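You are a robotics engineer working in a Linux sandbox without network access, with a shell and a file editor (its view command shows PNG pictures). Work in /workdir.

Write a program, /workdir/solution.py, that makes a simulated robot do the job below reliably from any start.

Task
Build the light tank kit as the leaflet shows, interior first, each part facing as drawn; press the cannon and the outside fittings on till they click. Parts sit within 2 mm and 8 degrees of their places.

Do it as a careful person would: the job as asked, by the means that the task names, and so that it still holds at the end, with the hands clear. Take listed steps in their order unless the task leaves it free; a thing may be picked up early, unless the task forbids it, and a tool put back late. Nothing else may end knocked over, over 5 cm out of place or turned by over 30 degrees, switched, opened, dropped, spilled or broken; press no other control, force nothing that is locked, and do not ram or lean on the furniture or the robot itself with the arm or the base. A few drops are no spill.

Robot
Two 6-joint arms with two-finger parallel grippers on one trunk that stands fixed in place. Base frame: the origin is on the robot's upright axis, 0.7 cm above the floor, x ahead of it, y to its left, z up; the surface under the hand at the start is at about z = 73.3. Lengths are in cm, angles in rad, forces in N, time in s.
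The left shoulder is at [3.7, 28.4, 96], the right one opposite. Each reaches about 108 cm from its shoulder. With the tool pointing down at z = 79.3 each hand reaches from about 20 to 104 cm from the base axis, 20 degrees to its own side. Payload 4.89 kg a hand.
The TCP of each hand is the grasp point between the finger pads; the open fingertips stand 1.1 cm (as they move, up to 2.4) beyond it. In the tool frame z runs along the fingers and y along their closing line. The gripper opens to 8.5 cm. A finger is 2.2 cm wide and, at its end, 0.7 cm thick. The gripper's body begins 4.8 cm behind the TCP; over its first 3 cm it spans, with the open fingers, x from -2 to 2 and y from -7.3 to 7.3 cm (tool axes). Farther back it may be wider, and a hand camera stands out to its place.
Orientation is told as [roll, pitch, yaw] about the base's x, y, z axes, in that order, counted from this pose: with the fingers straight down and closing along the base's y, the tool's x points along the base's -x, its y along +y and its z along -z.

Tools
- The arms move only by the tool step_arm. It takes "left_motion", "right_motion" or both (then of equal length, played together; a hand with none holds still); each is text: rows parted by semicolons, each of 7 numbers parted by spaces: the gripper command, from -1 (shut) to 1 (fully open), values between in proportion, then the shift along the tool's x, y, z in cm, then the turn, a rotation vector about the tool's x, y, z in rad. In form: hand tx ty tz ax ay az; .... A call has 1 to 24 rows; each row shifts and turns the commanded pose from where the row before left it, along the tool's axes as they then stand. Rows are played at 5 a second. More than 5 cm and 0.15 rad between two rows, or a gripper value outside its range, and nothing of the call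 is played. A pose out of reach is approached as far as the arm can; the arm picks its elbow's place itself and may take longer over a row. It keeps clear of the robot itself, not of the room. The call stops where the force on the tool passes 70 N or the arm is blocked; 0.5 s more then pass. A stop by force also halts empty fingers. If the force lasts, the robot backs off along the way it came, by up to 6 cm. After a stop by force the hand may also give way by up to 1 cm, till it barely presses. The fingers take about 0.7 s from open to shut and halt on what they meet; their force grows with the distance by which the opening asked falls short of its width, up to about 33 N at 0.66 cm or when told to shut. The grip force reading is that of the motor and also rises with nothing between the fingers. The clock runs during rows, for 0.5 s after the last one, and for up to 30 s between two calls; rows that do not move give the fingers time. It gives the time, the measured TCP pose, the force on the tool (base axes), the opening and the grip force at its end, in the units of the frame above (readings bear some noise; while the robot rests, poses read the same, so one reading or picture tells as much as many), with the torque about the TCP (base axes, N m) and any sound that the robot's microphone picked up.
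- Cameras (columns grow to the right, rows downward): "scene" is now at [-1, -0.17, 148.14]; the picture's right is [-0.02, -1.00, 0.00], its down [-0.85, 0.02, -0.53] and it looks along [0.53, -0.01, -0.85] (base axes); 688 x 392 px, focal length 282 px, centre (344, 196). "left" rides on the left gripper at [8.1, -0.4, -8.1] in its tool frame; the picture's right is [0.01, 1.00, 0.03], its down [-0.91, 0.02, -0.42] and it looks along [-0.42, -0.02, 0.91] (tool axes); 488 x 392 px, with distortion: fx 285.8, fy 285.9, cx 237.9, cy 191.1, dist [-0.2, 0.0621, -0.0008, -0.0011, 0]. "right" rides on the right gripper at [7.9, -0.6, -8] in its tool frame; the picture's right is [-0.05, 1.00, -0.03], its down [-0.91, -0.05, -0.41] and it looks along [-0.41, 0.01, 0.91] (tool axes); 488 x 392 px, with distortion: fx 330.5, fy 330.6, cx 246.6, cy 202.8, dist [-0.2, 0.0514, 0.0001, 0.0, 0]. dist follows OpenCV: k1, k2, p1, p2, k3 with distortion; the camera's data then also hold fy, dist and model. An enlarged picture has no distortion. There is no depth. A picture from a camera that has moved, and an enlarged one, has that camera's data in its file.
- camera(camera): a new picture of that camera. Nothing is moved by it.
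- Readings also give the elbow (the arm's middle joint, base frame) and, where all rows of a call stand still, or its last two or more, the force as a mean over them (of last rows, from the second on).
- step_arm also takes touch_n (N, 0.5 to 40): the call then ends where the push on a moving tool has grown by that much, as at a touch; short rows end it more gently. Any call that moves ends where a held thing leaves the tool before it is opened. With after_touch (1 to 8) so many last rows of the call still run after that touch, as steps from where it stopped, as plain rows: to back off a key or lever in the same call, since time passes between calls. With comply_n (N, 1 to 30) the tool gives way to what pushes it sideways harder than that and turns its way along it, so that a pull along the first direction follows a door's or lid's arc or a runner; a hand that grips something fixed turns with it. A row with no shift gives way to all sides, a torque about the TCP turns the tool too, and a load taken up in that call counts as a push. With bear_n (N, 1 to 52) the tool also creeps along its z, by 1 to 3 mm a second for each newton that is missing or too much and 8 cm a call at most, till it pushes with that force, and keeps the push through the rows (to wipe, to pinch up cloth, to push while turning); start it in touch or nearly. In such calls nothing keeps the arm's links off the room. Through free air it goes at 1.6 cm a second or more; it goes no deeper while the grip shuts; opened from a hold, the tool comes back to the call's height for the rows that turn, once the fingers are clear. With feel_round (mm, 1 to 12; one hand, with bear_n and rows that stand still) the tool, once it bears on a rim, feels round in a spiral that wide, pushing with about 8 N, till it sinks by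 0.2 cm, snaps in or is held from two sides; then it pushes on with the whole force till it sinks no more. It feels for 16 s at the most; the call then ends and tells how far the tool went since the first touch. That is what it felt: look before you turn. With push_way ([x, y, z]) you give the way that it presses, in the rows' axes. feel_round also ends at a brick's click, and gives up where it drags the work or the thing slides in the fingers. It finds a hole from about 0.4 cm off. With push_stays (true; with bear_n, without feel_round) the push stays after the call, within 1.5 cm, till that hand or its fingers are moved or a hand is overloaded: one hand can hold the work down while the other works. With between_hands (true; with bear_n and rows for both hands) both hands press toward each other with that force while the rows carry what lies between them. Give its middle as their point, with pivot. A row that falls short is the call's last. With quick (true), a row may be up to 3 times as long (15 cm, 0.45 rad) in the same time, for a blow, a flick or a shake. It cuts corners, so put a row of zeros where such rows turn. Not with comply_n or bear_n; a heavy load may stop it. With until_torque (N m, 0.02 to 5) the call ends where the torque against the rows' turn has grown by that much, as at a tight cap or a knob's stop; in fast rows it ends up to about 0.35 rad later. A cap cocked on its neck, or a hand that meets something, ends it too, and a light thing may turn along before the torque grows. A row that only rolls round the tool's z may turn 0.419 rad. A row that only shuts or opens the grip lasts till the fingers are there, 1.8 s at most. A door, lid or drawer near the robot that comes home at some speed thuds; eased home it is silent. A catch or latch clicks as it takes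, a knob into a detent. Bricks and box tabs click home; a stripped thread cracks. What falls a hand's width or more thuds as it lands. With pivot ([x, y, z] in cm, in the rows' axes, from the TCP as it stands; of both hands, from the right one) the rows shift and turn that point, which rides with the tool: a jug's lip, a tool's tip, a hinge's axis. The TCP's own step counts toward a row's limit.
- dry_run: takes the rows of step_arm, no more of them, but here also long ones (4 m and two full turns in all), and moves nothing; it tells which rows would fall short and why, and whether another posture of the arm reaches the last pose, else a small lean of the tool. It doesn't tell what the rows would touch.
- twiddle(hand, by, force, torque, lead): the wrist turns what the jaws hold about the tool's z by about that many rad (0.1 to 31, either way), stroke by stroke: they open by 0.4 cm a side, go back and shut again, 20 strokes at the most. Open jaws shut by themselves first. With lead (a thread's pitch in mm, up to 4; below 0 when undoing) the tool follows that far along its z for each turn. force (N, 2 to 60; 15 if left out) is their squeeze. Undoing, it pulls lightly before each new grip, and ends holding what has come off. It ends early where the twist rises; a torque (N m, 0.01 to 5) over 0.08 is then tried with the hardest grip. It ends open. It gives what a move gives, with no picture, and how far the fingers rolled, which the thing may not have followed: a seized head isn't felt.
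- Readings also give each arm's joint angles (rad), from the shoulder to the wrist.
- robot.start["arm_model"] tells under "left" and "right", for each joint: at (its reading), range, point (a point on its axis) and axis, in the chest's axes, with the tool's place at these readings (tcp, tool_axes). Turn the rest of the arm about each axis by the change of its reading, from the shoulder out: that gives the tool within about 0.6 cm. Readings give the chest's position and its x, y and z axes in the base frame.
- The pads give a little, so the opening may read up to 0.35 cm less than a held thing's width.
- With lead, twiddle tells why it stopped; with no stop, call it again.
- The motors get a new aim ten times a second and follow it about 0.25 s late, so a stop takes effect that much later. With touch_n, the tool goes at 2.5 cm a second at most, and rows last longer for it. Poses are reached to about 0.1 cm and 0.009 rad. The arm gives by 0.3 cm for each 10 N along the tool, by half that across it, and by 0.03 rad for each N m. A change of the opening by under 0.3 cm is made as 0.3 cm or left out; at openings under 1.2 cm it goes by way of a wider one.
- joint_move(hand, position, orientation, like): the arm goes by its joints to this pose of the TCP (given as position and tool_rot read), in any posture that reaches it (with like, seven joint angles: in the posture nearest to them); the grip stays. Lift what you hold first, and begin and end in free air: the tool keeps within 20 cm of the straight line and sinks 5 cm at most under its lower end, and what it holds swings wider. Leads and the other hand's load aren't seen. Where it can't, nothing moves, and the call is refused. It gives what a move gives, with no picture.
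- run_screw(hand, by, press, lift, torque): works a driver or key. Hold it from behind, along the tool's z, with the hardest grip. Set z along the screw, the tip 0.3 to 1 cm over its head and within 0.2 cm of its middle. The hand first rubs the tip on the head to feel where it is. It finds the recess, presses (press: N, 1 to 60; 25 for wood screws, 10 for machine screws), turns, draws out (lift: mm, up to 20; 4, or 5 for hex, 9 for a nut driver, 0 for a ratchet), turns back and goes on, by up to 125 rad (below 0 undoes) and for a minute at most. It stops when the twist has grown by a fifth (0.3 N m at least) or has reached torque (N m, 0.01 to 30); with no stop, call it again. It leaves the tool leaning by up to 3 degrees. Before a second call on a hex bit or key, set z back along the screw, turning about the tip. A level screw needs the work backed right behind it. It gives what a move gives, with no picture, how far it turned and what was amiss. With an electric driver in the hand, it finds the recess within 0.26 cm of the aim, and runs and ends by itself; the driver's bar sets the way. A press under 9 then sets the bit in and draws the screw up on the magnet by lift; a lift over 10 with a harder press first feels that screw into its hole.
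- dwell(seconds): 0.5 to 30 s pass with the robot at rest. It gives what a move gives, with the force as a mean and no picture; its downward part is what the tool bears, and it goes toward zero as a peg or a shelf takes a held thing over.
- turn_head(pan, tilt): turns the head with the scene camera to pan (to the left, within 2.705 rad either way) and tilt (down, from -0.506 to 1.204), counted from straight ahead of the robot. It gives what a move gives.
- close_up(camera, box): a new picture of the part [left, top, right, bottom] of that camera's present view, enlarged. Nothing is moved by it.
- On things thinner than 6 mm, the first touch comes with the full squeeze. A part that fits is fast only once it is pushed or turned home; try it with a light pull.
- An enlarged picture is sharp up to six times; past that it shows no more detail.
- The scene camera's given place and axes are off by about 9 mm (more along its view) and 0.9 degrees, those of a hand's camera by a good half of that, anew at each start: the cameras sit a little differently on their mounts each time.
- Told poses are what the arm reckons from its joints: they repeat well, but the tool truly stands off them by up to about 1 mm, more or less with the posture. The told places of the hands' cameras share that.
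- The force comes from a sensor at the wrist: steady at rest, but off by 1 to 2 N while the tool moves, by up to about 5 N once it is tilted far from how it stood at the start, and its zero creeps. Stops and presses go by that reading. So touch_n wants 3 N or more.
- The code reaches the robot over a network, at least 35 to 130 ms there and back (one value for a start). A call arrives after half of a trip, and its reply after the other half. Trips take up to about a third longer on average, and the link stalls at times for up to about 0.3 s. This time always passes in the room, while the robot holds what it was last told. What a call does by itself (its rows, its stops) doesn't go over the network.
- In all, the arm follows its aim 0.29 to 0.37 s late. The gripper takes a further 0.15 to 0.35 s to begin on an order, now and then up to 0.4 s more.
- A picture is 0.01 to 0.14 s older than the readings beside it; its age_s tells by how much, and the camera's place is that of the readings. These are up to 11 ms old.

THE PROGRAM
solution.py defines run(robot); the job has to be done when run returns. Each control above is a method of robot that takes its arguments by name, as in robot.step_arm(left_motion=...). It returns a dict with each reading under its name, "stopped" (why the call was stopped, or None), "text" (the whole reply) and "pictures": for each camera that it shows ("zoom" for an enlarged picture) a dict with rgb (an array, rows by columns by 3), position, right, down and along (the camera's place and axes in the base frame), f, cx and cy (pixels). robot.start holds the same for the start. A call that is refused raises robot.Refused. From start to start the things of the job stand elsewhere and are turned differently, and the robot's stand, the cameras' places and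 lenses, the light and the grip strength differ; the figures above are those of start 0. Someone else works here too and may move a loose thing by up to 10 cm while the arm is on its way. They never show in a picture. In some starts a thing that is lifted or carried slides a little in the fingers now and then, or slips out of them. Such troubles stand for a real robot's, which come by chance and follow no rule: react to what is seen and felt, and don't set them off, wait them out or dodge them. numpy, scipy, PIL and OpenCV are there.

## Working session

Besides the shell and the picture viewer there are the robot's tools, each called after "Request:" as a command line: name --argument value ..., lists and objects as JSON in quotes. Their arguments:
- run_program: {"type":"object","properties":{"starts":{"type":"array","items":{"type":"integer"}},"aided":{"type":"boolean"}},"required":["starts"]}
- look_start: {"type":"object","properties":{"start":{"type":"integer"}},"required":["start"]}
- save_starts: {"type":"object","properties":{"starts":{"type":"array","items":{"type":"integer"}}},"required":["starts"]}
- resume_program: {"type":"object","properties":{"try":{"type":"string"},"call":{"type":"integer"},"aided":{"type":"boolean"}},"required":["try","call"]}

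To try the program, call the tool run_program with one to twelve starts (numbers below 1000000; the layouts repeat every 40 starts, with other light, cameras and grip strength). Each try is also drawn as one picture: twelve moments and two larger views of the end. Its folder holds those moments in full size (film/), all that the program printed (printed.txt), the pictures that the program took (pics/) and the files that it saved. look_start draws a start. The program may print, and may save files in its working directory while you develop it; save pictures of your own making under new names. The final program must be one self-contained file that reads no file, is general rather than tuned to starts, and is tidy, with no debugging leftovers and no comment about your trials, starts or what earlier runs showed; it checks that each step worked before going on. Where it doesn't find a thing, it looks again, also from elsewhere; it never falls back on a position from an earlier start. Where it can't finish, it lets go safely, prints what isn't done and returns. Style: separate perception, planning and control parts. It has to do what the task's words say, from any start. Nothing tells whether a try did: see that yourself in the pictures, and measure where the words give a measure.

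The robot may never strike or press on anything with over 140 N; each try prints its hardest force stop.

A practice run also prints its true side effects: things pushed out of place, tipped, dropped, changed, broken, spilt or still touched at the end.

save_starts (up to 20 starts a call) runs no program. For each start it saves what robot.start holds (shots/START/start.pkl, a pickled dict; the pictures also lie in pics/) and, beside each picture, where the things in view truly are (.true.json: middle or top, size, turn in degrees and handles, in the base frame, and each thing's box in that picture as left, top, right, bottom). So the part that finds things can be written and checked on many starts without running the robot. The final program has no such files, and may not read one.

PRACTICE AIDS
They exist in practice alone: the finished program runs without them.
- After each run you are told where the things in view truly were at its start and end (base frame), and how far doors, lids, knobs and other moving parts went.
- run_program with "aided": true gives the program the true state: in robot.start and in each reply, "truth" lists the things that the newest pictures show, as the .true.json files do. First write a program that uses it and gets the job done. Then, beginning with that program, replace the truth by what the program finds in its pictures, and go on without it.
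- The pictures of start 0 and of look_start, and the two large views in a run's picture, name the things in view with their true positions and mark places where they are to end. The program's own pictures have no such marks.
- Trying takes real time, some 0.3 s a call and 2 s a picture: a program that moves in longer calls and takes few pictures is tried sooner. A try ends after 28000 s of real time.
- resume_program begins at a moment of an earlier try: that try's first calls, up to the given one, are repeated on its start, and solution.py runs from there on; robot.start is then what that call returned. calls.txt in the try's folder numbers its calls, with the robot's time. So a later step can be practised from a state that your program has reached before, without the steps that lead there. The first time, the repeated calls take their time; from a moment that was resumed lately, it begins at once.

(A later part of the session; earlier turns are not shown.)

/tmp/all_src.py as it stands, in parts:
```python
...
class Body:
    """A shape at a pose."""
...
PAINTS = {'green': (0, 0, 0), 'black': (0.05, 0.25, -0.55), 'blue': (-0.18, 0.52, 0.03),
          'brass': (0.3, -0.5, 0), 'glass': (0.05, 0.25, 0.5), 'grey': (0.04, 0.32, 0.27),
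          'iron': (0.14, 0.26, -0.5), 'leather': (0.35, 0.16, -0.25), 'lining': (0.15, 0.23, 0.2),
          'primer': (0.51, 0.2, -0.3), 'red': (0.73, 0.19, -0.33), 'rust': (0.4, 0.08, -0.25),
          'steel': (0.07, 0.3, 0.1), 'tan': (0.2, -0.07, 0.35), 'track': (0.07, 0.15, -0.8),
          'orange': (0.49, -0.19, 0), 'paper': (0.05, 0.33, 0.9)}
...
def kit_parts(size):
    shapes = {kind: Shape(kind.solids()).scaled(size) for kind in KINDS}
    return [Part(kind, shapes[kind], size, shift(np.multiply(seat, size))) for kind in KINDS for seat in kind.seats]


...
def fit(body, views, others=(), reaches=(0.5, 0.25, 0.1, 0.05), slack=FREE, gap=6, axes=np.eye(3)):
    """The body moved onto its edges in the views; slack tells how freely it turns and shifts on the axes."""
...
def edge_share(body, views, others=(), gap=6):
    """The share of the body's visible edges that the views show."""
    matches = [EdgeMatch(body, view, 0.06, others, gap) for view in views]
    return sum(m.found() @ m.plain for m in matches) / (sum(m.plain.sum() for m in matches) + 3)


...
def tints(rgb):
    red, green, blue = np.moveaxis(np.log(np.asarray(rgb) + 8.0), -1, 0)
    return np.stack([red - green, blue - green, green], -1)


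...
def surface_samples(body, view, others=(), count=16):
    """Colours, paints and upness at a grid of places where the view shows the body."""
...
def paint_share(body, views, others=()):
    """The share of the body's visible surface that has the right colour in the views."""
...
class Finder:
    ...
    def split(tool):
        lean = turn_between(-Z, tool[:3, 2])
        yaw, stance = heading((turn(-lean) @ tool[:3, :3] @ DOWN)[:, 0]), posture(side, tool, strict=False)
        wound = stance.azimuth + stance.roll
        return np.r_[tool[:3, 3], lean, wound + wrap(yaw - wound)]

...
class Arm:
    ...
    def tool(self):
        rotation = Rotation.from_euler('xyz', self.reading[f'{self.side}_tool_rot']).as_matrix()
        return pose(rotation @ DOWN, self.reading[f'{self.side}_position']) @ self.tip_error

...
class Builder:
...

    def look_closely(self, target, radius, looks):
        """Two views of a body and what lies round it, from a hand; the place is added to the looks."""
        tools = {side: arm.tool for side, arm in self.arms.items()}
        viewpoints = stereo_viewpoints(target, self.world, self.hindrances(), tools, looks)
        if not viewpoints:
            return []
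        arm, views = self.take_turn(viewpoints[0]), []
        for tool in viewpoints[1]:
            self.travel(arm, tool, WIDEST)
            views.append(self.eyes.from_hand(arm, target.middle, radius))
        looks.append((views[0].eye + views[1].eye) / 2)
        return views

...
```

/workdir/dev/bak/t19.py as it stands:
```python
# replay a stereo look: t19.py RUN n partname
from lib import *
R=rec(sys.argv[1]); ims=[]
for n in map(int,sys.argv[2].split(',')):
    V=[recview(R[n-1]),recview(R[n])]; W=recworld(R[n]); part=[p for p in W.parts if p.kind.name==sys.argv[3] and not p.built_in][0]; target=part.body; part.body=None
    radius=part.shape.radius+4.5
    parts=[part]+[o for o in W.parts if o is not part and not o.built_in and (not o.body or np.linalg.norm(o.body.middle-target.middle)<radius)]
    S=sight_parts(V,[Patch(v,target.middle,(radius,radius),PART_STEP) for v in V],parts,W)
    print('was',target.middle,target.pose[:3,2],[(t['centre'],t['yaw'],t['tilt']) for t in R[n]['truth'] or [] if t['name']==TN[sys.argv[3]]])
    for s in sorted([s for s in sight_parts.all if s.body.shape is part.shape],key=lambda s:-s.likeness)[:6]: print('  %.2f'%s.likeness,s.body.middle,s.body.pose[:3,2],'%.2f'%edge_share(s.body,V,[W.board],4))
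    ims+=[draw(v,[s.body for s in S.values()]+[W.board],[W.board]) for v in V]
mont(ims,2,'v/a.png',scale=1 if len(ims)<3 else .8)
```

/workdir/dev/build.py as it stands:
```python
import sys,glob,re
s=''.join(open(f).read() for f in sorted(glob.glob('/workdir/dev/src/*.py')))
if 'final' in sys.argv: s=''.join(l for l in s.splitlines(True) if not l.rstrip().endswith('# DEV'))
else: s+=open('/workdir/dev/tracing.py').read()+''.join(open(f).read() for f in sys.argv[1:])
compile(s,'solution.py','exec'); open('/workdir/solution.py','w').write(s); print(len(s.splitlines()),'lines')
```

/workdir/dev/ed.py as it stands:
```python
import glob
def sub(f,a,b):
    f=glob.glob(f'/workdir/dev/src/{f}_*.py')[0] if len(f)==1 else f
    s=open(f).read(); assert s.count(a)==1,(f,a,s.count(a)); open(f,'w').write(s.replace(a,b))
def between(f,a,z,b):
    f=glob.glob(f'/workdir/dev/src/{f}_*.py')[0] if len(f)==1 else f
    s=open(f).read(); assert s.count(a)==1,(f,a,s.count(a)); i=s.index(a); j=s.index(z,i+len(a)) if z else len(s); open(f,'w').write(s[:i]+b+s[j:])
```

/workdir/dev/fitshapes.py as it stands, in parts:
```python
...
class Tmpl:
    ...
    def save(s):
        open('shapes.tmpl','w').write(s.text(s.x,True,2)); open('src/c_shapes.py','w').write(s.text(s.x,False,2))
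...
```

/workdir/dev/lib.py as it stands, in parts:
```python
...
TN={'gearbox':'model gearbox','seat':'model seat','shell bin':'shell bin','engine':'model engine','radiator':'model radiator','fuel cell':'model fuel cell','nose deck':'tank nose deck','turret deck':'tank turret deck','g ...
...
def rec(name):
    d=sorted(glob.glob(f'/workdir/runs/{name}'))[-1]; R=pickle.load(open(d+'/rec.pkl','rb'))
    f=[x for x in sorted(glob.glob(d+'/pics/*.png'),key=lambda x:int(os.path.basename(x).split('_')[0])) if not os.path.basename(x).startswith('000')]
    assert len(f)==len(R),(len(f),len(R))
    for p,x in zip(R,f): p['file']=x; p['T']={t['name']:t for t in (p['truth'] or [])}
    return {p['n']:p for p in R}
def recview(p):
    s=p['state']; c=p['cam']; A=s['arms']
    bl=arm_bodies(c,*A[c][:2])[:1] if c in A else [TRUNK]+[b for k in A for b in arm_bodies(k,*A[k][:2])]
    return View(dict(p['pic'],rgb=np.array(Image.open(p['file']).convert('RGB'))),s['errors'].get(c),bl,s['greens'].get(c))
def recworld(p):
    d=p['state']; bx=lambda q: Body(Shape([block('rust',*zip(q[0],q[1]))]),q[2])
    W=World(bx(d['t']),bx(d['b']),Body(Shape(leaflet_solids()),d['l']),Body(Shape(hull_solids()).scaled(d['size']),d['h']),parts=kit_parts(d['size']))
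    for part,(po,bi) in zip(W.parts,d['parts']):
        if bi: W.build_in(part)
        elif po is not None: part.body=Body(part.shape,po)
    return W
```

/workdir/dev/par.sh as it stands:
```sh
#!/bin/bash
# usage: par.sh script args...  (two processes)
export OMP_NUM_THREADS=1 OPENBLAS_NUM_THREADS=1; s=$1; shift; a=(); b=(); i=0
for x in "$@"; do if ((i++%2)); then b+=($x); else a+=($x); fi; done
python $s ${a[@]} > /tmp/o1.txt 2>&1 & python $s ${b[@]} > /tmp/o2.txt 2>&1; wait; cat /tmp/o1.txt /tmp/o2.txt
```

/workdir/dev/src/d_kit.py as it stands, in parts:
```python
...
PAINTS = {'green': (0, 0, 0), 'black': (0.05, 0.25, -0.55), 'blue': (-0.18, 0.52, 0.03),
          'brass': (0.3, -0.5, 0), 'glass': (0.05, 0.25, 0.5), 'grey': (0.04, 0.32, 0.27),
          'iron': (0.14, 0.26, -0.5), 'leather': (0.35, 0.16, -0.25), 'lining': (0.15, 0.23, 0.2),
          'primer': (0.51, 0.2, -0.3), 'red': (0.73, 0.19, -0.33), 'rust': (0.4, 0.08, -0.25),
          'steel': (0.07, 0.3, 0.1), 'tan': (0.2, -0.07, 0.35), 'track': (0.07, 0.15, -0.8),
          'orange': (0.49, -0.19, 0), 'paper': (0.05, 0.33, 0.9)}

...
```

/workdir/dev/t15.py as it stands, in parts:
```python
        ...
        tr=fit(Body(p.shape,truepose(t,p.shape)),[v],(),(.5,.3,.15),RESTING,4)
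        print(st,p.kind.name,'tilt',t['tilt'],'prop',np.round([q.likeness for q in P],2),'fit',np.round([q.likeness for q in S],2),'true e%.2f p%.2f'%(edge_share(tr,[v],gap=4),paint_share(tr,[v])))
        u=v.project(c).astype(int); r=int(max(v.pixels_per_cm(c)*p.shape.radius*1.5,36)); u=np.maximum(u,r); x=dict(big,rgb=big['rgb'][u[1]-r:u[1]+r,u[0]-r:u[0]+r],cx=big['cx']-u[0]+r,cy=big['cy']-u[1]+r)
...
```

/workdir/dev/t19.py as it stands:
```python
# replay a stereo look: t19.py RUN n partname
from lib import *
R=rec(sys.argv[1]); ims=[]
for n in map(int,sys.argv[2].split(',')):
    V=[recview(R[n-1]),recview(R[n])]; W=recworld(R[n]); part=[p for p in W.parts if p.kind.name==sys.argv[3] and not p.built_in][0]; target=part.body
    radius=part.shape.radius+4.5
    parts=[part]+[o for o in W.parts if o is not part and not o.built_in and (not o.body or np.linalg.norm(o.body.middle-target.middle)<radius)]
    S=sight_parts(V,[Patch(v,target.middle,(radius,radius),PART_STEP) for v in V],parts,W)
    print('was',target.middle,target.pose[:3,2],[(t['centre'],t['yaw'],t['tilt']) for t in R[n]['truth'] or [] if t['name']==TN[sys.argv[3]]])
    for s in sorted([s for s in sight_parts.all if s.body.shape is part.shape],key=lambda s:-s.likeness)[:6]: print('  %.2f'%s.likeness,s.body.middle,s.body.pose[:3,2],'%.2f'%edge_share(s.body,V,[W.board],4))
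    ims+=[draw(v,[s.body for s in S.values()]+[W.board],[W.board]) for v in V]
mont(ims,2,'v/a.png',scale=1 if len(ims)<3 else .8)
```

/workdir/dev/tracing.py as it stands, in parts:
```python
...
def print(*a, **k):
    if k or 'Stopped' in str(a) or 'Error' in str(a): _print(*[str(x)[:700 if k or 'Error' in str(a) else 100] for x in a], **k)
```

View /workdir/dev/v/a.png

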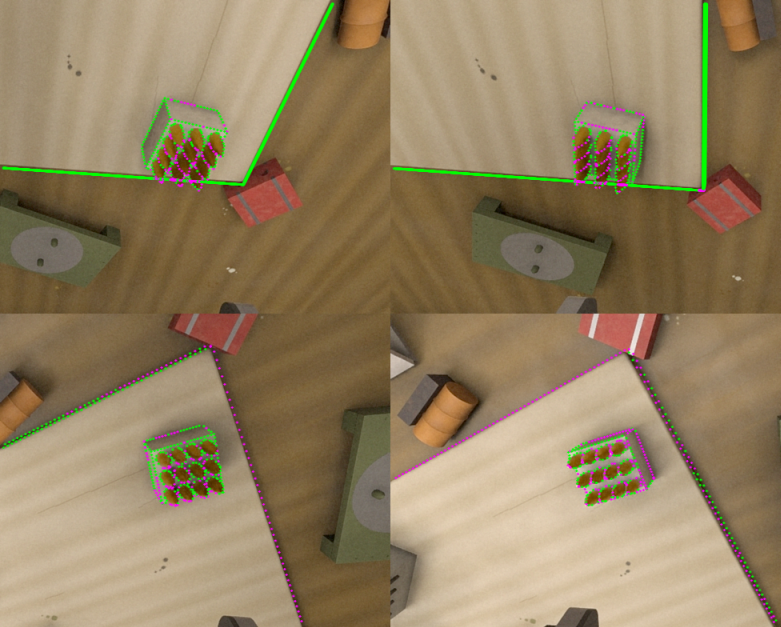

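```bash
cd /workdir/dev && cat > t34.py <<'EOF'
from lib import *
import collections
D=collections.defaultdict(list); L=collections.defaultdict(list)
for d in sorted(glob.glob('/workdir/runs/01[3-8]_*')):
    try: R=rec(os.path.basename(d))
    except Exception as e: continue
    for n,p in R.items():
        if 'pick_up' not in p['where'] or n-2 not in R or 'look_closely' not in R[n-1]['where']: continue
        s=p['state']; tool=s['arms'][p['cam']][0]
        if n==min(k for k,q in R.items() if 'pick_up' in q['where']) or True: parts=kit_parts(s['size']) if D.get('sz')!=[s['size']] else parts; D['sz']=[s['size']]
        c=[(np.linalg.norm(po[:3,3]-tool[:3,3]+[0,0,6]),i) for i,(po,bi) in enumerate(s['parts']) if po is not None]
        i=min(c)[1]; b=Body(parts[i].shape,s['parts'][i][0]); V=[recview(R[n-1]),recview(R[n-2])]
        L[parts[i].kind.name].append((edge_share(b,V,[],4),paint_share(b,V),os.path.basename(d),n))
        for v in V:
            col,pa,up=surface_samples(b,v,count=30)
            for q in set(pa):
                m=pa==q
                if m.sum()>25: D[q].append(np.median(tints(col[m])-v.green-PAINTS[q]-np.clip(1-up[m],0,1.2)[:,None]*np.array([.05,-.08,-.75]),0))
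del D['sz']
for q,a in D.items(): a=np.array(a); print('%-8s %3d'%(q,len(a)),np.median(a,0).round(2),a.std(0).round(2))
for k,a in L.items(): x=np.array([t[:2] for t in a]); m=min(a,key=lambda t:t[0]*t[1]); print('%-13s'%k,len(a),np.median(x,0).round(2),np.sort(x.prod(1))[:4].round(2),m[2:],np.round(m[:2],2))
EOF
timeout 550 python t34.py
```

```text
steel    270 [-0.02 -0.01 -0.03] [0.12 0.04 0.32]
blue      50 [ 0.01 -0.01 -0.13] [0.02 0.03 0.1 ]
leather   56 [-0.03 -0.01 -0.06] [0.04 0.06 0.17]
iron     306 [ 0.   -0.06 -0.01] [0.03 0.07 0.19]
brass     57 [ 0.02 -0.18  0.04] [0.06 0.2  0.19]
lining    48 [-0.07 -0.03 -0.04] [0.02 0.02 0.17]
grey      46 [ 0.   -0.01 -0.02] [0.01 0.02 0.12]
black    335 [ 0.01  0.03 -0.04] [0.15 0.09 0.16]
red       82 [ 0.07  0.01 -0.09] [0.08 0.06 0.1 ]
green    322 [-0.   -0.02 -0.13] [0.01 0.03 0.12]
rust      42 [ 0.05 -0.08 -0.13] [0.04 0.06 0.14]
tan      158 [-0.02 -0.03 -0.12] [0.03 0.05 0.11]
orange   146 [-0.03 -0.15  0.03] [0.04 0.11 0.13]
glass     42 [ 0.05 -0.09  0.11] [0.02 0.04 0.21]
track     12 [-0.    0.19 -0.04] [0.05 0.08 0.37]
gearbox       25 [0.7  0.87] [0.35 0.37 0.38 0.38] ('016_start2', 30) [0.43 0.81]
seat          28 [0.71 0.82] [0.38 0.42 0.48 0.48] ('014_start17', 47) [0.51 0.74]
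shell bin     24 [0.66 0.74] [0.35 0.35 0.4  0.43] ('014_start9', 50) [0.48 0.73]
engine        23 [0.65 0.93] [0.49 0.55 0.56 0.57] ('014_start9', 56) [0.54 0.9 ]
radiator      22 [0.66 0.9 ] [0.41 0.44 0.45 0.45] ('014_start9', 62) [0.48 0.86]
fuel cell     41 [0.63 0.82] [0.27 0.28 0.32 0.34] ('013_start2', 78) [0.36 0.76]
nose deck     25 [0.74 0.95] [0.52 0.57 0.59 0.61] ('014_start27', 79) [0.55 0.95]
turret deck   31 [0.84 0.93] [0.58 0.59 0.64 0.67] ('014_start2', 83) [0.67 0.87]
exhaust deck  21 [0.81 0.92] [0.55 0.62 0.63 0.64] ('018_start2', 122) [0.63 0.88]
grille deck   22 [0.83 0.88] [0.44 0.48 0.58 0.64] ('018_start2', 128) [0.53 0.83]
turret        19 [0.78 0.96] [0.64 0.65 0.67 0.67] ('013_start6', 100) [0.7  0.91]
cannon        19 [0.74 0.94] [0.51 0.59 0.63 0.64] ('018_start2', 140) [0.55 0.93]
searchlight   47 [0.7 0.9] [0.28 0.3  0.34 0.34] ('014_start2', 148) [0.32 0.88]
cupola        24 [0.69 0.94] [0.35 0.38 0.39 0.5 ] ('014_start2', 162) [0.38 0.92]
hatch         21 [0.81 0.97] [0.36 0.55 0.58 0.59] ('014_start22', 149) [0.38 0.96]
crate         39 [0.71 0.91] [0.4  0.43 0.44 0.51] ('014_start9', 160) [0.47 0.84]
drum          73 [0.74 0.89] [0.29 0.31 0.35 0.39] ('013_start4', 148) [0.57 0.51]
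```

```bash
cd /workdir/dev && sed -n '/^class View/,/^def fit(/p' src/f_fitting.py; sed -n '/^def edge_share/,/^def /p' src/f_fitting.py; python t19.py 013_start2 77 'fuel cell' | head -3; cp v/a.png v/b.png; python t19.py 014_start2 147 'searchlight' | head -3; python -c "
from PIL import Image
import numpy as np
Image.fromarray(np.vstack([np.array(Image.open(f'v/{x}.png')) for x in 'ba'])).save('v/a.png')"
```

```text
class View:
    """A picture without distortion and the pose of its camera.

    Blockers are bodies of the robot that may stand in the picture; green is the tint that the
    kit's green has for this camera, if known.
    """

    def __init__(self, picture, mount_error=None, blockers=(), green=None):
        self.told = camera_frame(picture)
        self.frame = self.told if mount_error is None else self.told @ mount_error
        self.focal = picture['f']
        self.centre = np.array([picture['cx'], picture['cy']]) - 0.5
        self.rgb = np.asarray(picture['rgb'], np.float32)
        self.size = np.array(self.rgb.shape[1::-1])
        self.tones = cv2.GaussianBlur(self.rgb, (0, 0), 0.9)
        self.grain = max(np.median(np.linalg.norm(np.diff(self.tones[::4], axis=1), axis=2)), 0.5)
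        self.blockers, self.green = list(blockers), green

    @property
    def eye(self):
        return self.frame[:3, 3]

    def project(self, points):
        local = apply(inverse(self.frame), points)
        return local[..., :2] / np.maximum(local[..., 2:], 1e-3) * self.focal + self.centre

    def rays(self, pixels):
        flat = (np.asarray(pixels, float) - self.centre) / self.focal
        return unit(np.concatenate([flat, np.ones_like(flat[..., :1])], -1)) @ self.frame[:3, :3].T

    def on_level(self, pixels, level):
        """Where the pixels' rays meet a level plane."""
        rays = self.rays(pixels)
        return self.eye + rays * (level - self.eye[2]) / np.minimum(rays[..., 2:], -1e-3)

    def shows(self, pixels, margin=2):
        return ((pixels >= margin) & (pixels <= self.size - 1 - margin)).all(-1)

    def pixels_per_cm(self, point):
        return self.focal / max(apply(inverse(self.frame), point)[2], 1.0)

    def hidden(self, points, others):
        result = np.zeros(len(points), bool)
        for other in (*others, *self.blockers):
            result |= other.hides(self.eye, points)
        return result


def sample(image, pixels):
    """The image's values at a (rows, columns, 2) array of places."""
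    return cv2.remap(image, pixels.astype(np.float32), None, cv2.INTER_LINEAR,
                     borderMode=cv2.BORDER_REPLICATE)


class EdgeMatch:
    """The picture's edges that run beside a body's edges, within some reach (cm).

    For each of the body's edge points it holds a few offsets (pixels) with their strengths,
    and the gradient of the offset by the point's place.
    """

    CHOICES = 5

    def __init__(self, body, view, reach, others=(), gap=6):
        self.scale = view.pixels_per_cm(body.middle)
        eye = apply(inverse(body.pose), view.eye)
        points, tangents, plain = body.shape.outline(
            eye, gap / self.scale, 1.5 / self.scale, lambda p: view.shows(view.project(apply(body.pose, p)), 4))
        points, tangents = apply(body.pose, points), tangents @ body.pose[:3, :3].T
        keep = ~view.hidden(points, others)
        self.points, self.plain = points[keep], plain[keep]
        self.pixels = view.project(self.points)
        along = unit(view.project(self.points + 0.01 * tangents[keep]) - self.pixels)
        self.normals = along[:, ::-1] * [1, -1]
        local = apply(inverse(view.frame), self.points)
        depthwise = -(self.normals * local[:, :2]).sum(1) / local[:, 2]
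        self.gradients = (np.column_stack([self.normals, depthwise]) * view.focal
                          / local[:, 2:]) @ view.frame[:3, :3].T
        self.reach = max(reach * self.scale, 3.0)
        self.offsets = self.strengths = np.zeros((0, self.CHOICES))
        if len(self.points):
            self._scan(view, along)

    def _scan(self, view, along):
        steps = np.arange(-np.ceil(self.reach) - 2, np.ceil(self.reach) + 3)
        line = self.pixels[:, None] + steps[:, None] * self.normals[:, None]
        before, middle, after = (sample(view.tones, line + k * along[:, None]) for k in (-2, 0, 2))
        mean = (before + middle + after) / 3
        rise = np.linalg.norm(mean[:, 2:] - mean[:, :-2], axis=2) / 2
        drift = np.linalg.norm(after - before, axis=2)[:, 2:-2] / 4
        left, peak, right = rise[:, :-2], rise[:, 1:-1], rise[:, 2:]
        clear = np.maximum(peak - 1.5 * drift - view.grain, 0)
        strength = clear / (clear + 2 * view.grain) * ((peak > left) & (peak >= right))
        offset = steps[2:-2] + 0.5 * (right - left) / np.maximum(2 * peak - left - right, 1e-6)
        best = np.argsort(-strength * (2 * self.reach - np.abs(steps[2:-2])), axis=1)[:, :self.CHOICES]
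        self.strengths = np.take_along_axis(strength, best, 1)
        self.offsets = np.take_along_axis(np.where(strength > 0, offset, 0), best, 1)

    def motion_slopes(self, pivot):
        """How the edge points move across their edges as the body turns about a pivot and shifts."""
        return np.hstack([np.cross(self.points - pivot, self.gradients), self.gradients])

    def found(self, within=0.025):
        """For each edge point, how surely the picture has an edge there (0 to 1)."""
        width = max(within * self.scale, 1.0)
        near = np.exp(-0.5 * (self.offsets / width) ** 2)
        return (np.minimum(self.strengths * 2.5, 1) * near).max(1, initial=0)


def solve_edges(matches, slopes, stiffness, rest):
    """The step of the parameters that lays the edges on the picture's.

    Each point is drawn to the nearby edges through a window that narrows; springs of the
    given stiffness draw the step toward rest.
    """
    slopes = np.vstack(slopes)
    offsets = np.vstack([m.offsets for m in matches])
    strengths = np.vstack([m.strengths for m in matches])
    plain = np.concatenate([m.plain for m in matches])
    reach = np.concatenate([np.full(len(m.plain), m.reach) for m in matches])
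    step = np.zeros(slopes.shape[1])
    for share in (0.5, 0.5, 0.4, 0.3, 0.25, 0.2, 0.2):
        window = np.maximum(share * reach, 0.9)
        weights = strengths * np.exp(-0.5 * ((offsets - (slopes @ step)[:, None]) / window[:, None]) ** 2)
        total = weights.sum(1) + 1e-9
        aims = (weights * offsets).sum(1) / total
        weighted = slopes.T * (plain * total / (total + 0.15) / window ** 2)
        step = np.linalg.solve(weighted @ slopes + stiffness, weighted @ aims + stiffness @ rest)
    return step


FREE = np.array([0.2, 0.2, 0.3, 1.0, 1.0, 0.5])
LEVEL = np.array([0.001, 0.001, 0.3, 1.0, 1.0, 0.5])
RESTING = np.array([0.02, 0.02, 0.3, 1.0, 1.0, 0.01])
LEANING = np.array([0.2, 0.2, 0.3, 1.0, 1.0, 0.01])
STANDING = np.array([0.002, 0.002, 0.03, 0.1, 0.1, 0.002])
LOOSE = np.array([0.01, 0.01, 0.3, 5.0, 5.0, 5.0])
HELD = np.array([0.002, 0.002, 0.01, 0.1, 0.1, 0.002])
SLIDING = np.array([0.002, 0.002, 0.01, 0.01, 0.1, 0.5])
TUMBLED = np.array([0.3, 0.3, 0.3, 2.0, 2.0, 2.0])
FLAT = np.array([0.001, 0.001, 0.3, 3.0, 3.0, 0.01])


def fit(body, views, others=(), reaches=(0.5, 0.25, 0.1, 0.05), slack=FREE, gap=6, axes=np.eye(3)):
def edge_share(body, views, others=(), gap=6):
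    """The share of the body's visible edges that the views show."""
    matches = [EdgeMatch(body, view, 0.06, others, gap) for view in views]
    return sum(m.found() @ m.plain for m in matches) / (sum(m.plain.sum() for m in matches) + 3)


def calibrate(sights):
was [57.918  1.027 77.664] [0. 0. 1.] [([58.0, 1.3, 77.4], -134.0, 180)]
  0.59 [57.835  1.23  77.628] [-0.004  0.007 -1.   ] 0.73
  0.59 [57.835  1.23  77.626] [-0.003  0.007 -1.   ] 0.73
was [57.971 -1.947 76.803] [0. 0. 1.] [([57.7, -2.0, 76.8], 130.0, 0)]
  0.57 [57.637 -2.094 76.814] [ 0.009 -0.008  1.   ] 0.32
  0.57 [57.637 -2.094 76.814] [ 0.009 -0.008  1.   ] 0.32
```

View /workdir/dev/v/a.png

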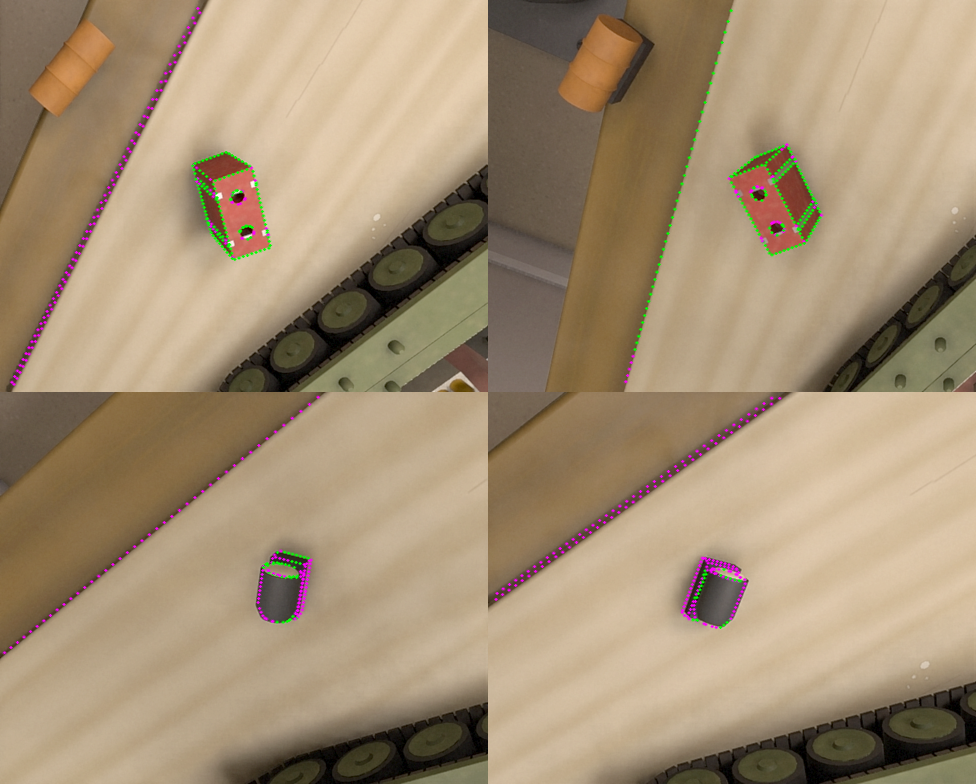

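```bash
cd /workdir/dev && cat > t35.py <<'EOF'
import re,glob,sys,collections,os
L=collections.defaultdict(list); P=collections.defaultdict(list)
for g in sys.argv[1:]:
  for f in sorted(glob.glob(f'/workdir/runs/{g}/trace.txt')):
    last={}; run=f.split('/')[-2].replace('_start','/'); cur=None
    for l in open(f):
        if re.search(r'seen[24]',l):
            for k,v in re.findall(r'(?:seen\d |; )([a-z ]+) (0\.\d+)',l): last[k]=float(v)
        m=re.search(r'CARRY ([a-z ]+) (left|right)',l)
        if m: cur=m[1]; L[cur].append((last.get(cur,0),run))
        m=re.search(r'\]\s+(pre|tank|load|seated) .*?(0\.\d+)',l)
        if m:
            v=[float(x) for x in re.findall(r'(0\.\d+) \[[^|]*\*',l)] or [float(m[2])]
            P[m[1]].append((v[0],cur,run))
for k,a in L.items(): print('%-13s'%k,' '.join('%.2f(%s)'%x for x in sorted(a)[:4]))
for k,a in P.items(): print(k,len(a),' '.join('%.2f(%s %s)'%x for x in [x for x in sorted(a,key=lambda x:x[0]) if x[0]>.12][:9]))
EOF
python t35.py '01[4-8]_*'; sed -n '236,$p' src/g_finding.py
```

```text
gearbox       0.47(016/2) 0.50(014/2) 0.53(018/2) 0.55(014/17)
seat          0.47(014/9) 0.53(018/12) 0.54(014/17) 0.54(014/17)
shell bin     0.33(014/27) 0.43(018/12) 0.46(014/2) 0.46(018/2)
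engine        0.56(014/8) 0.59(014/9) 0.60(018/10) 0.61(018/11)
radiator      0.54(018/10) 0.56(014/8) 0.56(018/2) 0.58(014/2)
fuel cell     0.40(018/2) 0.41(014/2) 0.41(016/2) 0.42(018/2)
nose deck     0.66(014/8) 0.66(016/2) 0.66(018/2) 0.67(014/2)
turret deck   0.67(014/2) 0.67(018/2) 0.68(018/2) 0.75(014/22)
exhaust deck  0.66(014/17) 0.66(018/2) 0.72(014/2) 0.72(014/8)
grille deck   0.00(018/36) 0.63(018/2) 0.66(014/2) 0.68(014/2)
turret        0.56(016/2) 0.67(018/10) 0.70(014/27) 0.71(018/11)
cannon        0.53(018/2) 0.63(014/2) 0.66(014/22) 0.66(018/12)
searchlight   0.45(018/2) 0.46(016/2) 0.48(016/2) 0.48(016/2)
cupola        0.32(014/2) 0.55(014/2) 0.55(014/22) 0.55(018/2)
hatch         0.61(014/22) 0.66(014/39) 0.67(014/17) 0.67(016/39)
crate         0.48(016/2) 0.62(018/2) 0.63(014/22) 0.65(014/3)
drum          0.45(014/27) 0.47(018/11) 0.50(018/11) 0.53(018/11)
pre 433 0.32(seat 014/9) 0.33(crate 018/2) 0.38(shell bin 018/25) 0.39(seat 014/27) 0.40(shell bin 014/27) 0.42(shell bin 014/9) 0.43(shell bin 014/27) 0.43(seat 018/12) 0.43(shell bin 018/12)
load 624 0.20(radiator 018/12) 0.25(radiator 014/17) 0.26(radiator 014/27) 0.27(radiator 014/9) 0.27(searchlight 018/12) 0.27(radiator 018/36) 0.29(radiator 014/22) 0.29(radiator 018/25) 0.30(radiator 014/3)
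tank 619 0.39(cupola 014/2) 0.39(hatch 014/27) 0.42(cupola 014/2) 0.42(cupola 014/2) 0.42(cupola 014/2) 0.42(cupola 014/2) 0.42(crate 014/27) 0.43(cupola 014/2) 0.44(hatch 014/17)
seated 299 0.26(radiator 014/9) 0.27(radiator 014/17) 0.27(radiator 014/27) 0.28(crate 014/9) 0.29(seat 018/12) 0.31(seat 014/17) 0.35(radiator 018/12) 0.36(drum 018/12) 0.37(seat 014/9)
        for patch in patches:
            patch.narrow(world.table, known[1:])
        for shape, kind in {part.shape: part.kind for part in parts if part not in found}.items():
            finder = part_finder(shape, kind.symmetry)
            rough = [(*seen, patch.view) for patch in patches if patch.open.any()
                     for seen in finder.proposals(patch, count)]
            rough = sorted(rough, key=lambda item: -item[0])[:count * len(kind.seats)]
            fitted = [laid_down(body, view, world, known) for score, body, view in rough if score > 0.12]
            if len(views) > 1:
                starts = [seen.body for seen in fitted if seen.likeness > 0.15]
                starts += [part.body for part in parts if part.shape is shape and part.body]
                fitted = [stereo_sighting(body, views, world, known) for body in starts]
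                fitted += [stereo_sighting(body, views, world, known)
                           for body in flips(best(fitted).body, kind.symmetry)]
            sightings += fitted
        sight_parts.all = sightings if count == 6 else sight_parts.all + sightings  # DEV
        for seen in sorted(sightings, key=lambda seen: -seen.likeness * seen.body.shape.radius ** 0.3):
            part = next((p for p in parts if p.shape is seen.body.shape and p not in found), None)
            if not part or seen.likeness < least or any(clash(seen.body, other, views) for other in known[1:]):
                continue
            if len(views) > 1 or seen.likeness > 0.5 or not any(seen.body.is_near(spot, 1) for spot in part.mirages):
                found[part] = seen
                known.append(seen.body)
    return found


def sight_stray(views, part, spot, extent, world):
    """The best sighting of a part that may lie any way up near a spot, also on or in the tank."""
    step, known = max(PART_STEP, part.shape.radius / 8), [world.board, *world.things(without=part)]
    finder, rough = Finder(part.shape, any_turns(part.kind.symmetry), part.kind.symmetry, step), []
    for view, height in itertools.product(views[-2:], np.arange(1, world.tank.shape.high[2] + 3, 2.5)):
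        patch = Patch(view, np.r_[spot[:2], world.level + height], (extent, extent), step)
        room = world.tank.distance(patch.places.reshape(-1, 3), 3.0).reshape(patch.open.shape)
        patch.open = (room > -0.5) & ((room < 3.0) | (height < 2))
        patch.narrow(world.table, known[2:])
        rough += [(*seen, view) for seen in finder.proposals(patch, 10)] if patch.open.any() else []
    fitted = [sighting(fit(body, [view], known, (0.6, 0.4, 0.25, 0.12), TUMBLED), [view], known)
              for _, body, view in rough]
    sight_stray.seen = rough, fitted  # DEV

    def best_apart(bodies):
        sightings = (stereo_sighting(body, views, world, known, (0.8, 0.5, 0.25, 0.1, 0.05)) for body in bodies)
        return best(seen for seen in sightings if not any(overlap(seen.body, other) for other in known[1:]))

    seen = best_apart(seen.body for seen in sorted(fitted, key=lambda seen: -seen.likeness)[:20])
    return best([seen, best_apart(flips(seen.body, part.kind.symmetry))])


def faced_by_rivets(part, views):
    """A deck's body, turned the way that its rivets show; None if they don't show."""
    rivets = (grid(np.linspace(*part.kind.rivets, 5), (-4.42, 4.42)).reshape(-1, 1, 2) @ [X, Y] + 1.82 * Z) * part.size
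    around = grid(np.linspace(-0.2, 0.2, 9), np.linspace(-0.08, 0.08, 3)).reshape(-1, 2) @ [X, Y]

    def contrast(body):
        pixels = [view.project(apply(body.pose, rivets + around)) for view in views]
        shades = np.array([tints(sample(view.tones, places))[..., 2].reshape(-1, 9, 3)
                           for view, places in zip(views, pixels)])
        plain = np.linspace(shades[:, :, 0], shades[:, :, -1], 9, axis=2)
        return np.linalg.norm(np.median(shades - plain, axis=1))

    worse, better = sorted((part.body, Body(part.shape, part.body.pose @ pose(turn(Z * np.pi)))), key=contrast)
    return better if contrast(better) > 2 * contrast(worse) else None


def still_there(body, view, others):
    """The body as one view shows it, if it stands where it stood; else None."""
    body = fit(body, [view], others, (0.25, 0.1, 0.05), STANDING)
    return body if sighting(body, [view], others).likeness > 0.2 else None


def sight_load(view, load, tool, tank):
    """A held part as the hand's camera shows it: as it was taken, or slid down in the fingers."""
    expected = EdgeMatch(load, view, 0.06, [tank], 4).plain.sum()

    def fitted(motion, reaches, slack):
        body = fit(load.moved(motion), [view], [tank], reaches, slack, 4, tool[:3, :3])
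        match = EdgeMatch(body, view, 0.06, [tank], 4)
        return Sighting(match.found() @ match.plain / (max(match.plain.sum(), expected) + 3), body)

    likeness, body = fitted(np.eye(4), (0.15, 0.08, 0.05), HELD)
    firm = Sighting(likeness * np.exp(-4 * np.square((body.middle - load.middle) @ tool[:3, 0])), body)
    slides = [fitted(shift(-Z * drop), (0.3, 0.15, 0.08, 0.05), SLIDING) for drop in (0.3, 0.7, 1.1, 1.5)]
    slid = best(seen for seen in slides if seen.body.middle[2] < load.middle[2] - 0.17)
    sight_load.seen = [firm] + [slid] * (preferring(firm, slid) is slid)  # DEV
    return preferring(firm, slid).body


def sight_seated(view, part, world):
    """A part at or near its seat as one view shows it, or None; the tank's pose is brought up to date."""
    world.tank = fit(world.tank, [view], [world.seated(part)], (0.4, 0.2, 0.08), LEVEL)
    seated, askew = (sighting(fit(world.seated(part), [view], [world.tank], reaches, slack, 4), [view], [world.tank])
                     for reaches, slack in (((0.15, 0.08, 0.05), STANDING), ((0.6, 0.4, 0.2, 0.1, 0.05), FREE)))
    likeness, body = preferring(seated, askew)
    sight_seated.seen = seated, askew  # DEV
    return body if likeness > 0.2 else None


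def sits(body, part, world):
    """Whether a body is within 2 mm and 8 degrees of a part's seat, in any turn that looks the same."""
    offs = [inverse(seated.pose) @ body.pose for seated in world.seatings(part)] if body else []
    return any(np.linalg.norm(off[:3, 3] * [1, 1, 0.7]) < 0.2 and np.linalg.norm(turn_vector(off)) < np.radians(8)
               for off in offs)
```

```bash
cd /workdir/dev && cat > t36.py <<'EOF'
from lib import *
out=[]
for g in sys.argv[1:]:
  for f in sorted(glob.glob(f'/workdir/runs/{g}/trace.txt')):
    run=f.split('/')[-2]
    try: R=rec(run)
    except Exception: continue
    for l in open(f):
        m=re.search(r' p(\d+)\]\s+seen([24])',l)
        if not m: continue
        for k,v,pos,t in re.findall(r'(?:seen\d |; )([a-z ]+) (0\.\d+) \[([^\]]*)\] t(\d+)',l):
            if float(v)<.36:
                pos=np.array(pos.split(),float); T=[x for x in R[int(m[1])]['truth'] or [] if x['name']==TN[k]]
                d=min([np.linalg.norm(np.array(x['centre'])-pos) for x in T],default=99)
                out.append((d<1,float(v),k,m[2],run.replace('_start','/'),m[1]))
for ok in (True,False): print(ok,sum(o[0]==ok for o in out),'; '.join('%.2f %s v%s %s p%s'%o[1:] for o in sorted(out,reverse=True) if o[0]==ok)[:1300])
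EOF
python t36.py '01[3-8]_*'
```

```text
True 5 0.33 shell bin v4 014/27 p44; 0.32 hatch v2 014/39 p252; 0.32 fuel cell v2 016/2 p64; 0.32 cupola v2 014/2 p159; 0.30 shell bin v4 018/2 p53
False 16 0.35 crate v2 014/39 p379; 0.34 crate v4 014/39 p385; 0.30 crate v4 014/39 p347; 0.27 crate v4 014/39 p401; 0.26 crate v4 014/39 p389; 0.26 crate v2 014/39 p399; 0.25 crate v2 014/39 p397; 0.24 crate v4 014/39 p285; 0.24 crate v2 014/39 p421; 0.22 crate v4 014/39 p417; 0.22 crate v2 014/39 p387; 0.22 crate v2 014/39 p359; 0.22 crate v2 014/39 p279; 0.21 crate v4 014/39 p381; 0.21 crate v4 014/39 p313; 0.21 crate v2 014/39 p391
```

```bash
cd /workdir/dev && cat > t37.py <<'EOF'
from lib import *
C=[]
for run,n in (('018_start2',53),('018_start2',51),('014_start27',44),('014_start27',42),('018_start12',48),('018_start2',41)):
    R=rec(run); W=recworld(R[n+1]); b=W.parts[2].body; V=[recview(R[n-1]),recview(R[n])]; b=fit(b,V,[W.board]); C.append((b,V))
    col,pa,up=surface_samples(b,V[0],count=30); o=tints(col)-V[0].green-np.clip(1-up,0,1.2)[:,None]*np.array([.05,-.08,-.75])
    print(run,n,'e%.2f p%.2f'%(edge_share(b,V,[W.board],4),paint_share(b,V)),*[f'{q} {(pa==q).sum()} {np.median(o[pa==q],0).round(2)} {o[pa==q].std(0).round(2)}' for q in ('brass','lining')])
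for br,li in (((.3,-.5,0),(.1,.21,.2)),((.32,-.62,0),(.1,.21,.2)),((.33,-.7,0),(.09,.2,.2)),((.35,-.75,0.05),(.09,.2,.25))):
    PAINTS['brass'],PAINTS['lining']=br,li; print(br,li,np.round([paint_share(b,V) for b,V in C],2))
EOF
python t37.py; grep -n "lining\|brass" src/c_shapes.py src/h_room.py | cut -c1-150
```

```text
src/c_shapes.py:17:                   block('lining', (side * 10.55, side * (10.55 - 0.005)), 3.54, (floor, top)),
src/c_shapes.py:18:                   block('lining', 10.55, (side * 3.54, side * (3.54 - 0.005)), (floor, top)),
src/c_shapes.py:41:    shell = lathe('brass', [(0.33, 2.1), (0.33, 2.89), (0.05, 3.7)], facets=12)
src/c_shapes.py:42:    return [block('lining', 1.7, 1.6, (0, 2.1)), *holes(0, 0.9),
src/c_shapes.py:57:    return [block('black', 0.7, 1.8, (0, 3.5)), rod('brass', 0.3, 3.5, 3.75), *holes(0, 1.2),
src/h_room.py:86:    board = Body(Shape([block('lining', board_x, board_y, (-BOARD_THICKNESS, 0))]), frame)
src/h_room.py:106:        top = block('lining', *(sides + step[:4].reshape(2, 2)).T, (-BOARD_THICKNESS, 0))Traceback (most recent call last):
  File "/workdir/dev/t37.py", line 4, in <module>
    R=rec(run); W=recworld(R[n+1]); b=W.parts[2].body; V=[recview(R[n-1]),recview(R[n])]; b=fit(b,V,[W.board]); C.append((b,V))
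                                                                                            ~~~^^^^^^^^^^^^^^^
  File "/tmp/all_src.py", line 872, in fit
    matches = [EdgeMatch(body, view, reach, others, gap) for view in views]
               ~~~~~~~~~^^^^^^^^^^^^^^^^^^^^^^^^^^^^^^^^
  File "/tmp/all_src.py", line 788, in __init__
    self.scale = view.pixels_per_cm(body.middle)
                                    ^^^^^^^^^^^
AttributeError: 'NoneType' object has no attribute 'middle'
```

```bash
cd /workdir/dev && sed -i 's/W=recworld(R\[n+1\])/W=recworld(R[n])/' t37.py && python t37.py
```

```text
018_start2 53 e0.53 p0.69 brass 305 [ 0.4  -0.78 -0.15] [0.1  0.42 0.31] lining 291 [0.12 0.18 0.14] [0.06 0.11 0.53]
018_start2 51 e0.60 p0.63 brass 288 [ 0.4  -0.94 -0.05] [0.09 0.36 0.35] lining 267 [0.09 0.23 0.56] [0.03 0.05 0.35]
014_start27 44 e0.72 p0.61 brass 215 [ 0.3  -0.91  0.18] [0.08 0.47 0.3 ] lining 316 [0.06 0.21 0.7 ] [0.03 0.04 0.28]
014_start27 42 e0.74 p0.60 brass 337 [ 0.32 -1.03  0.13] [0.09 0.51 0.36] lining 287 [0.07 0.19 0.59] [0.03 0.05 0.23]
018_start12 48 e0.66 p0.67 brass 264 [ 0.35 -0.8   0.05] [0.1  0.42 0.3 ] lining 297 [0.08 0.18 0.09] [0.03 0.07 0.32]
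018_start2 41 e0.32 p0.53 brass 285 [ 0.39 -0.83 -0.01] [0.11 0.46 0.32] lining 271 [0.11 0.21 0.14] [0.06 0.13 0.35]
(0.3, -0.5, 0) (0.1, 0.21, 0.2) [0.7  0.65 0.68 0.65 0.71 0.54]
(0.32, -0.62, 0) (0.1, 0.21, 0.2) [0.76 0.74 0.74 0.73 0.77 0.57]
(0.33, -0.7, 0) (0.09, 0.2, 0.2) [0.79 0.78 0.79 0.78 0.81 0.59]
(0.35, -0.75, 0.05) (0.09, 0.2, 0.25) [0.8  0.81 0.82 0.81 0.82 0.6 ]
```

```bash
cd /workdir/dev && python - <<'EOF'
from ed import *
sub('d',"'brass': (0.3, -0.5, 0)","'brass': (0.34, -0.7, 0)")
sub('d',"'lining': (0.15, 0.23, 0.2)","'lining': (0.1, 0.2, 0.25)")
sub('d',"'orange': (0.49, -0.19, 0)","'orange': (0.48, -0.26, 0)")
EOF
timeout 280 ./par.sh t17.py 13 14 15 16 18 19; timeout 290 ./par.sh t29.py 1 5 7 16; python build.py
```

```text
13 36s 
15 36s 
18 40s 
14 36s 
16 39s 
19 38s 
seat (-1.0 0 0 50) Y1/f0.0>t90 Y5/f0.0>t0 ok; (0 1.0 0 5) X4/f0.0>t0 ok; (1.0 0 0 22) Y4/f0.0>t0 ok; (0.7 0 0.7 20) Y3/f0.0>t90 Y5/f0.0>t0 ok
turret deck (0 0 1.0 4) X5/f0.0>t90 X4/f0.0>t0 ok; (1.0 0 0 11) Z6/f0.0>t90 X4/f0.0>t0 ok; (-1.0 0 0 11) Z7/f0.0>t90 X4/f0.0>t0 ok; (0 -1.0 0 7) X4/f0.0>t0 ok
fuel cell (-1.0 0 0 61) Y4/f0.0>t0 ok; (0 -1.0 0 23) X4/f0.0>t0 ok; (0 0 1.0 9) Y4/f0.0>t90 Y5/f0.0>t0 ok
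drum (0 1.0 0 27) X4/f0.0>t0 ok; (-1.0 0 0 13) Y4/f0.0>t0 ok
2492 lines
```

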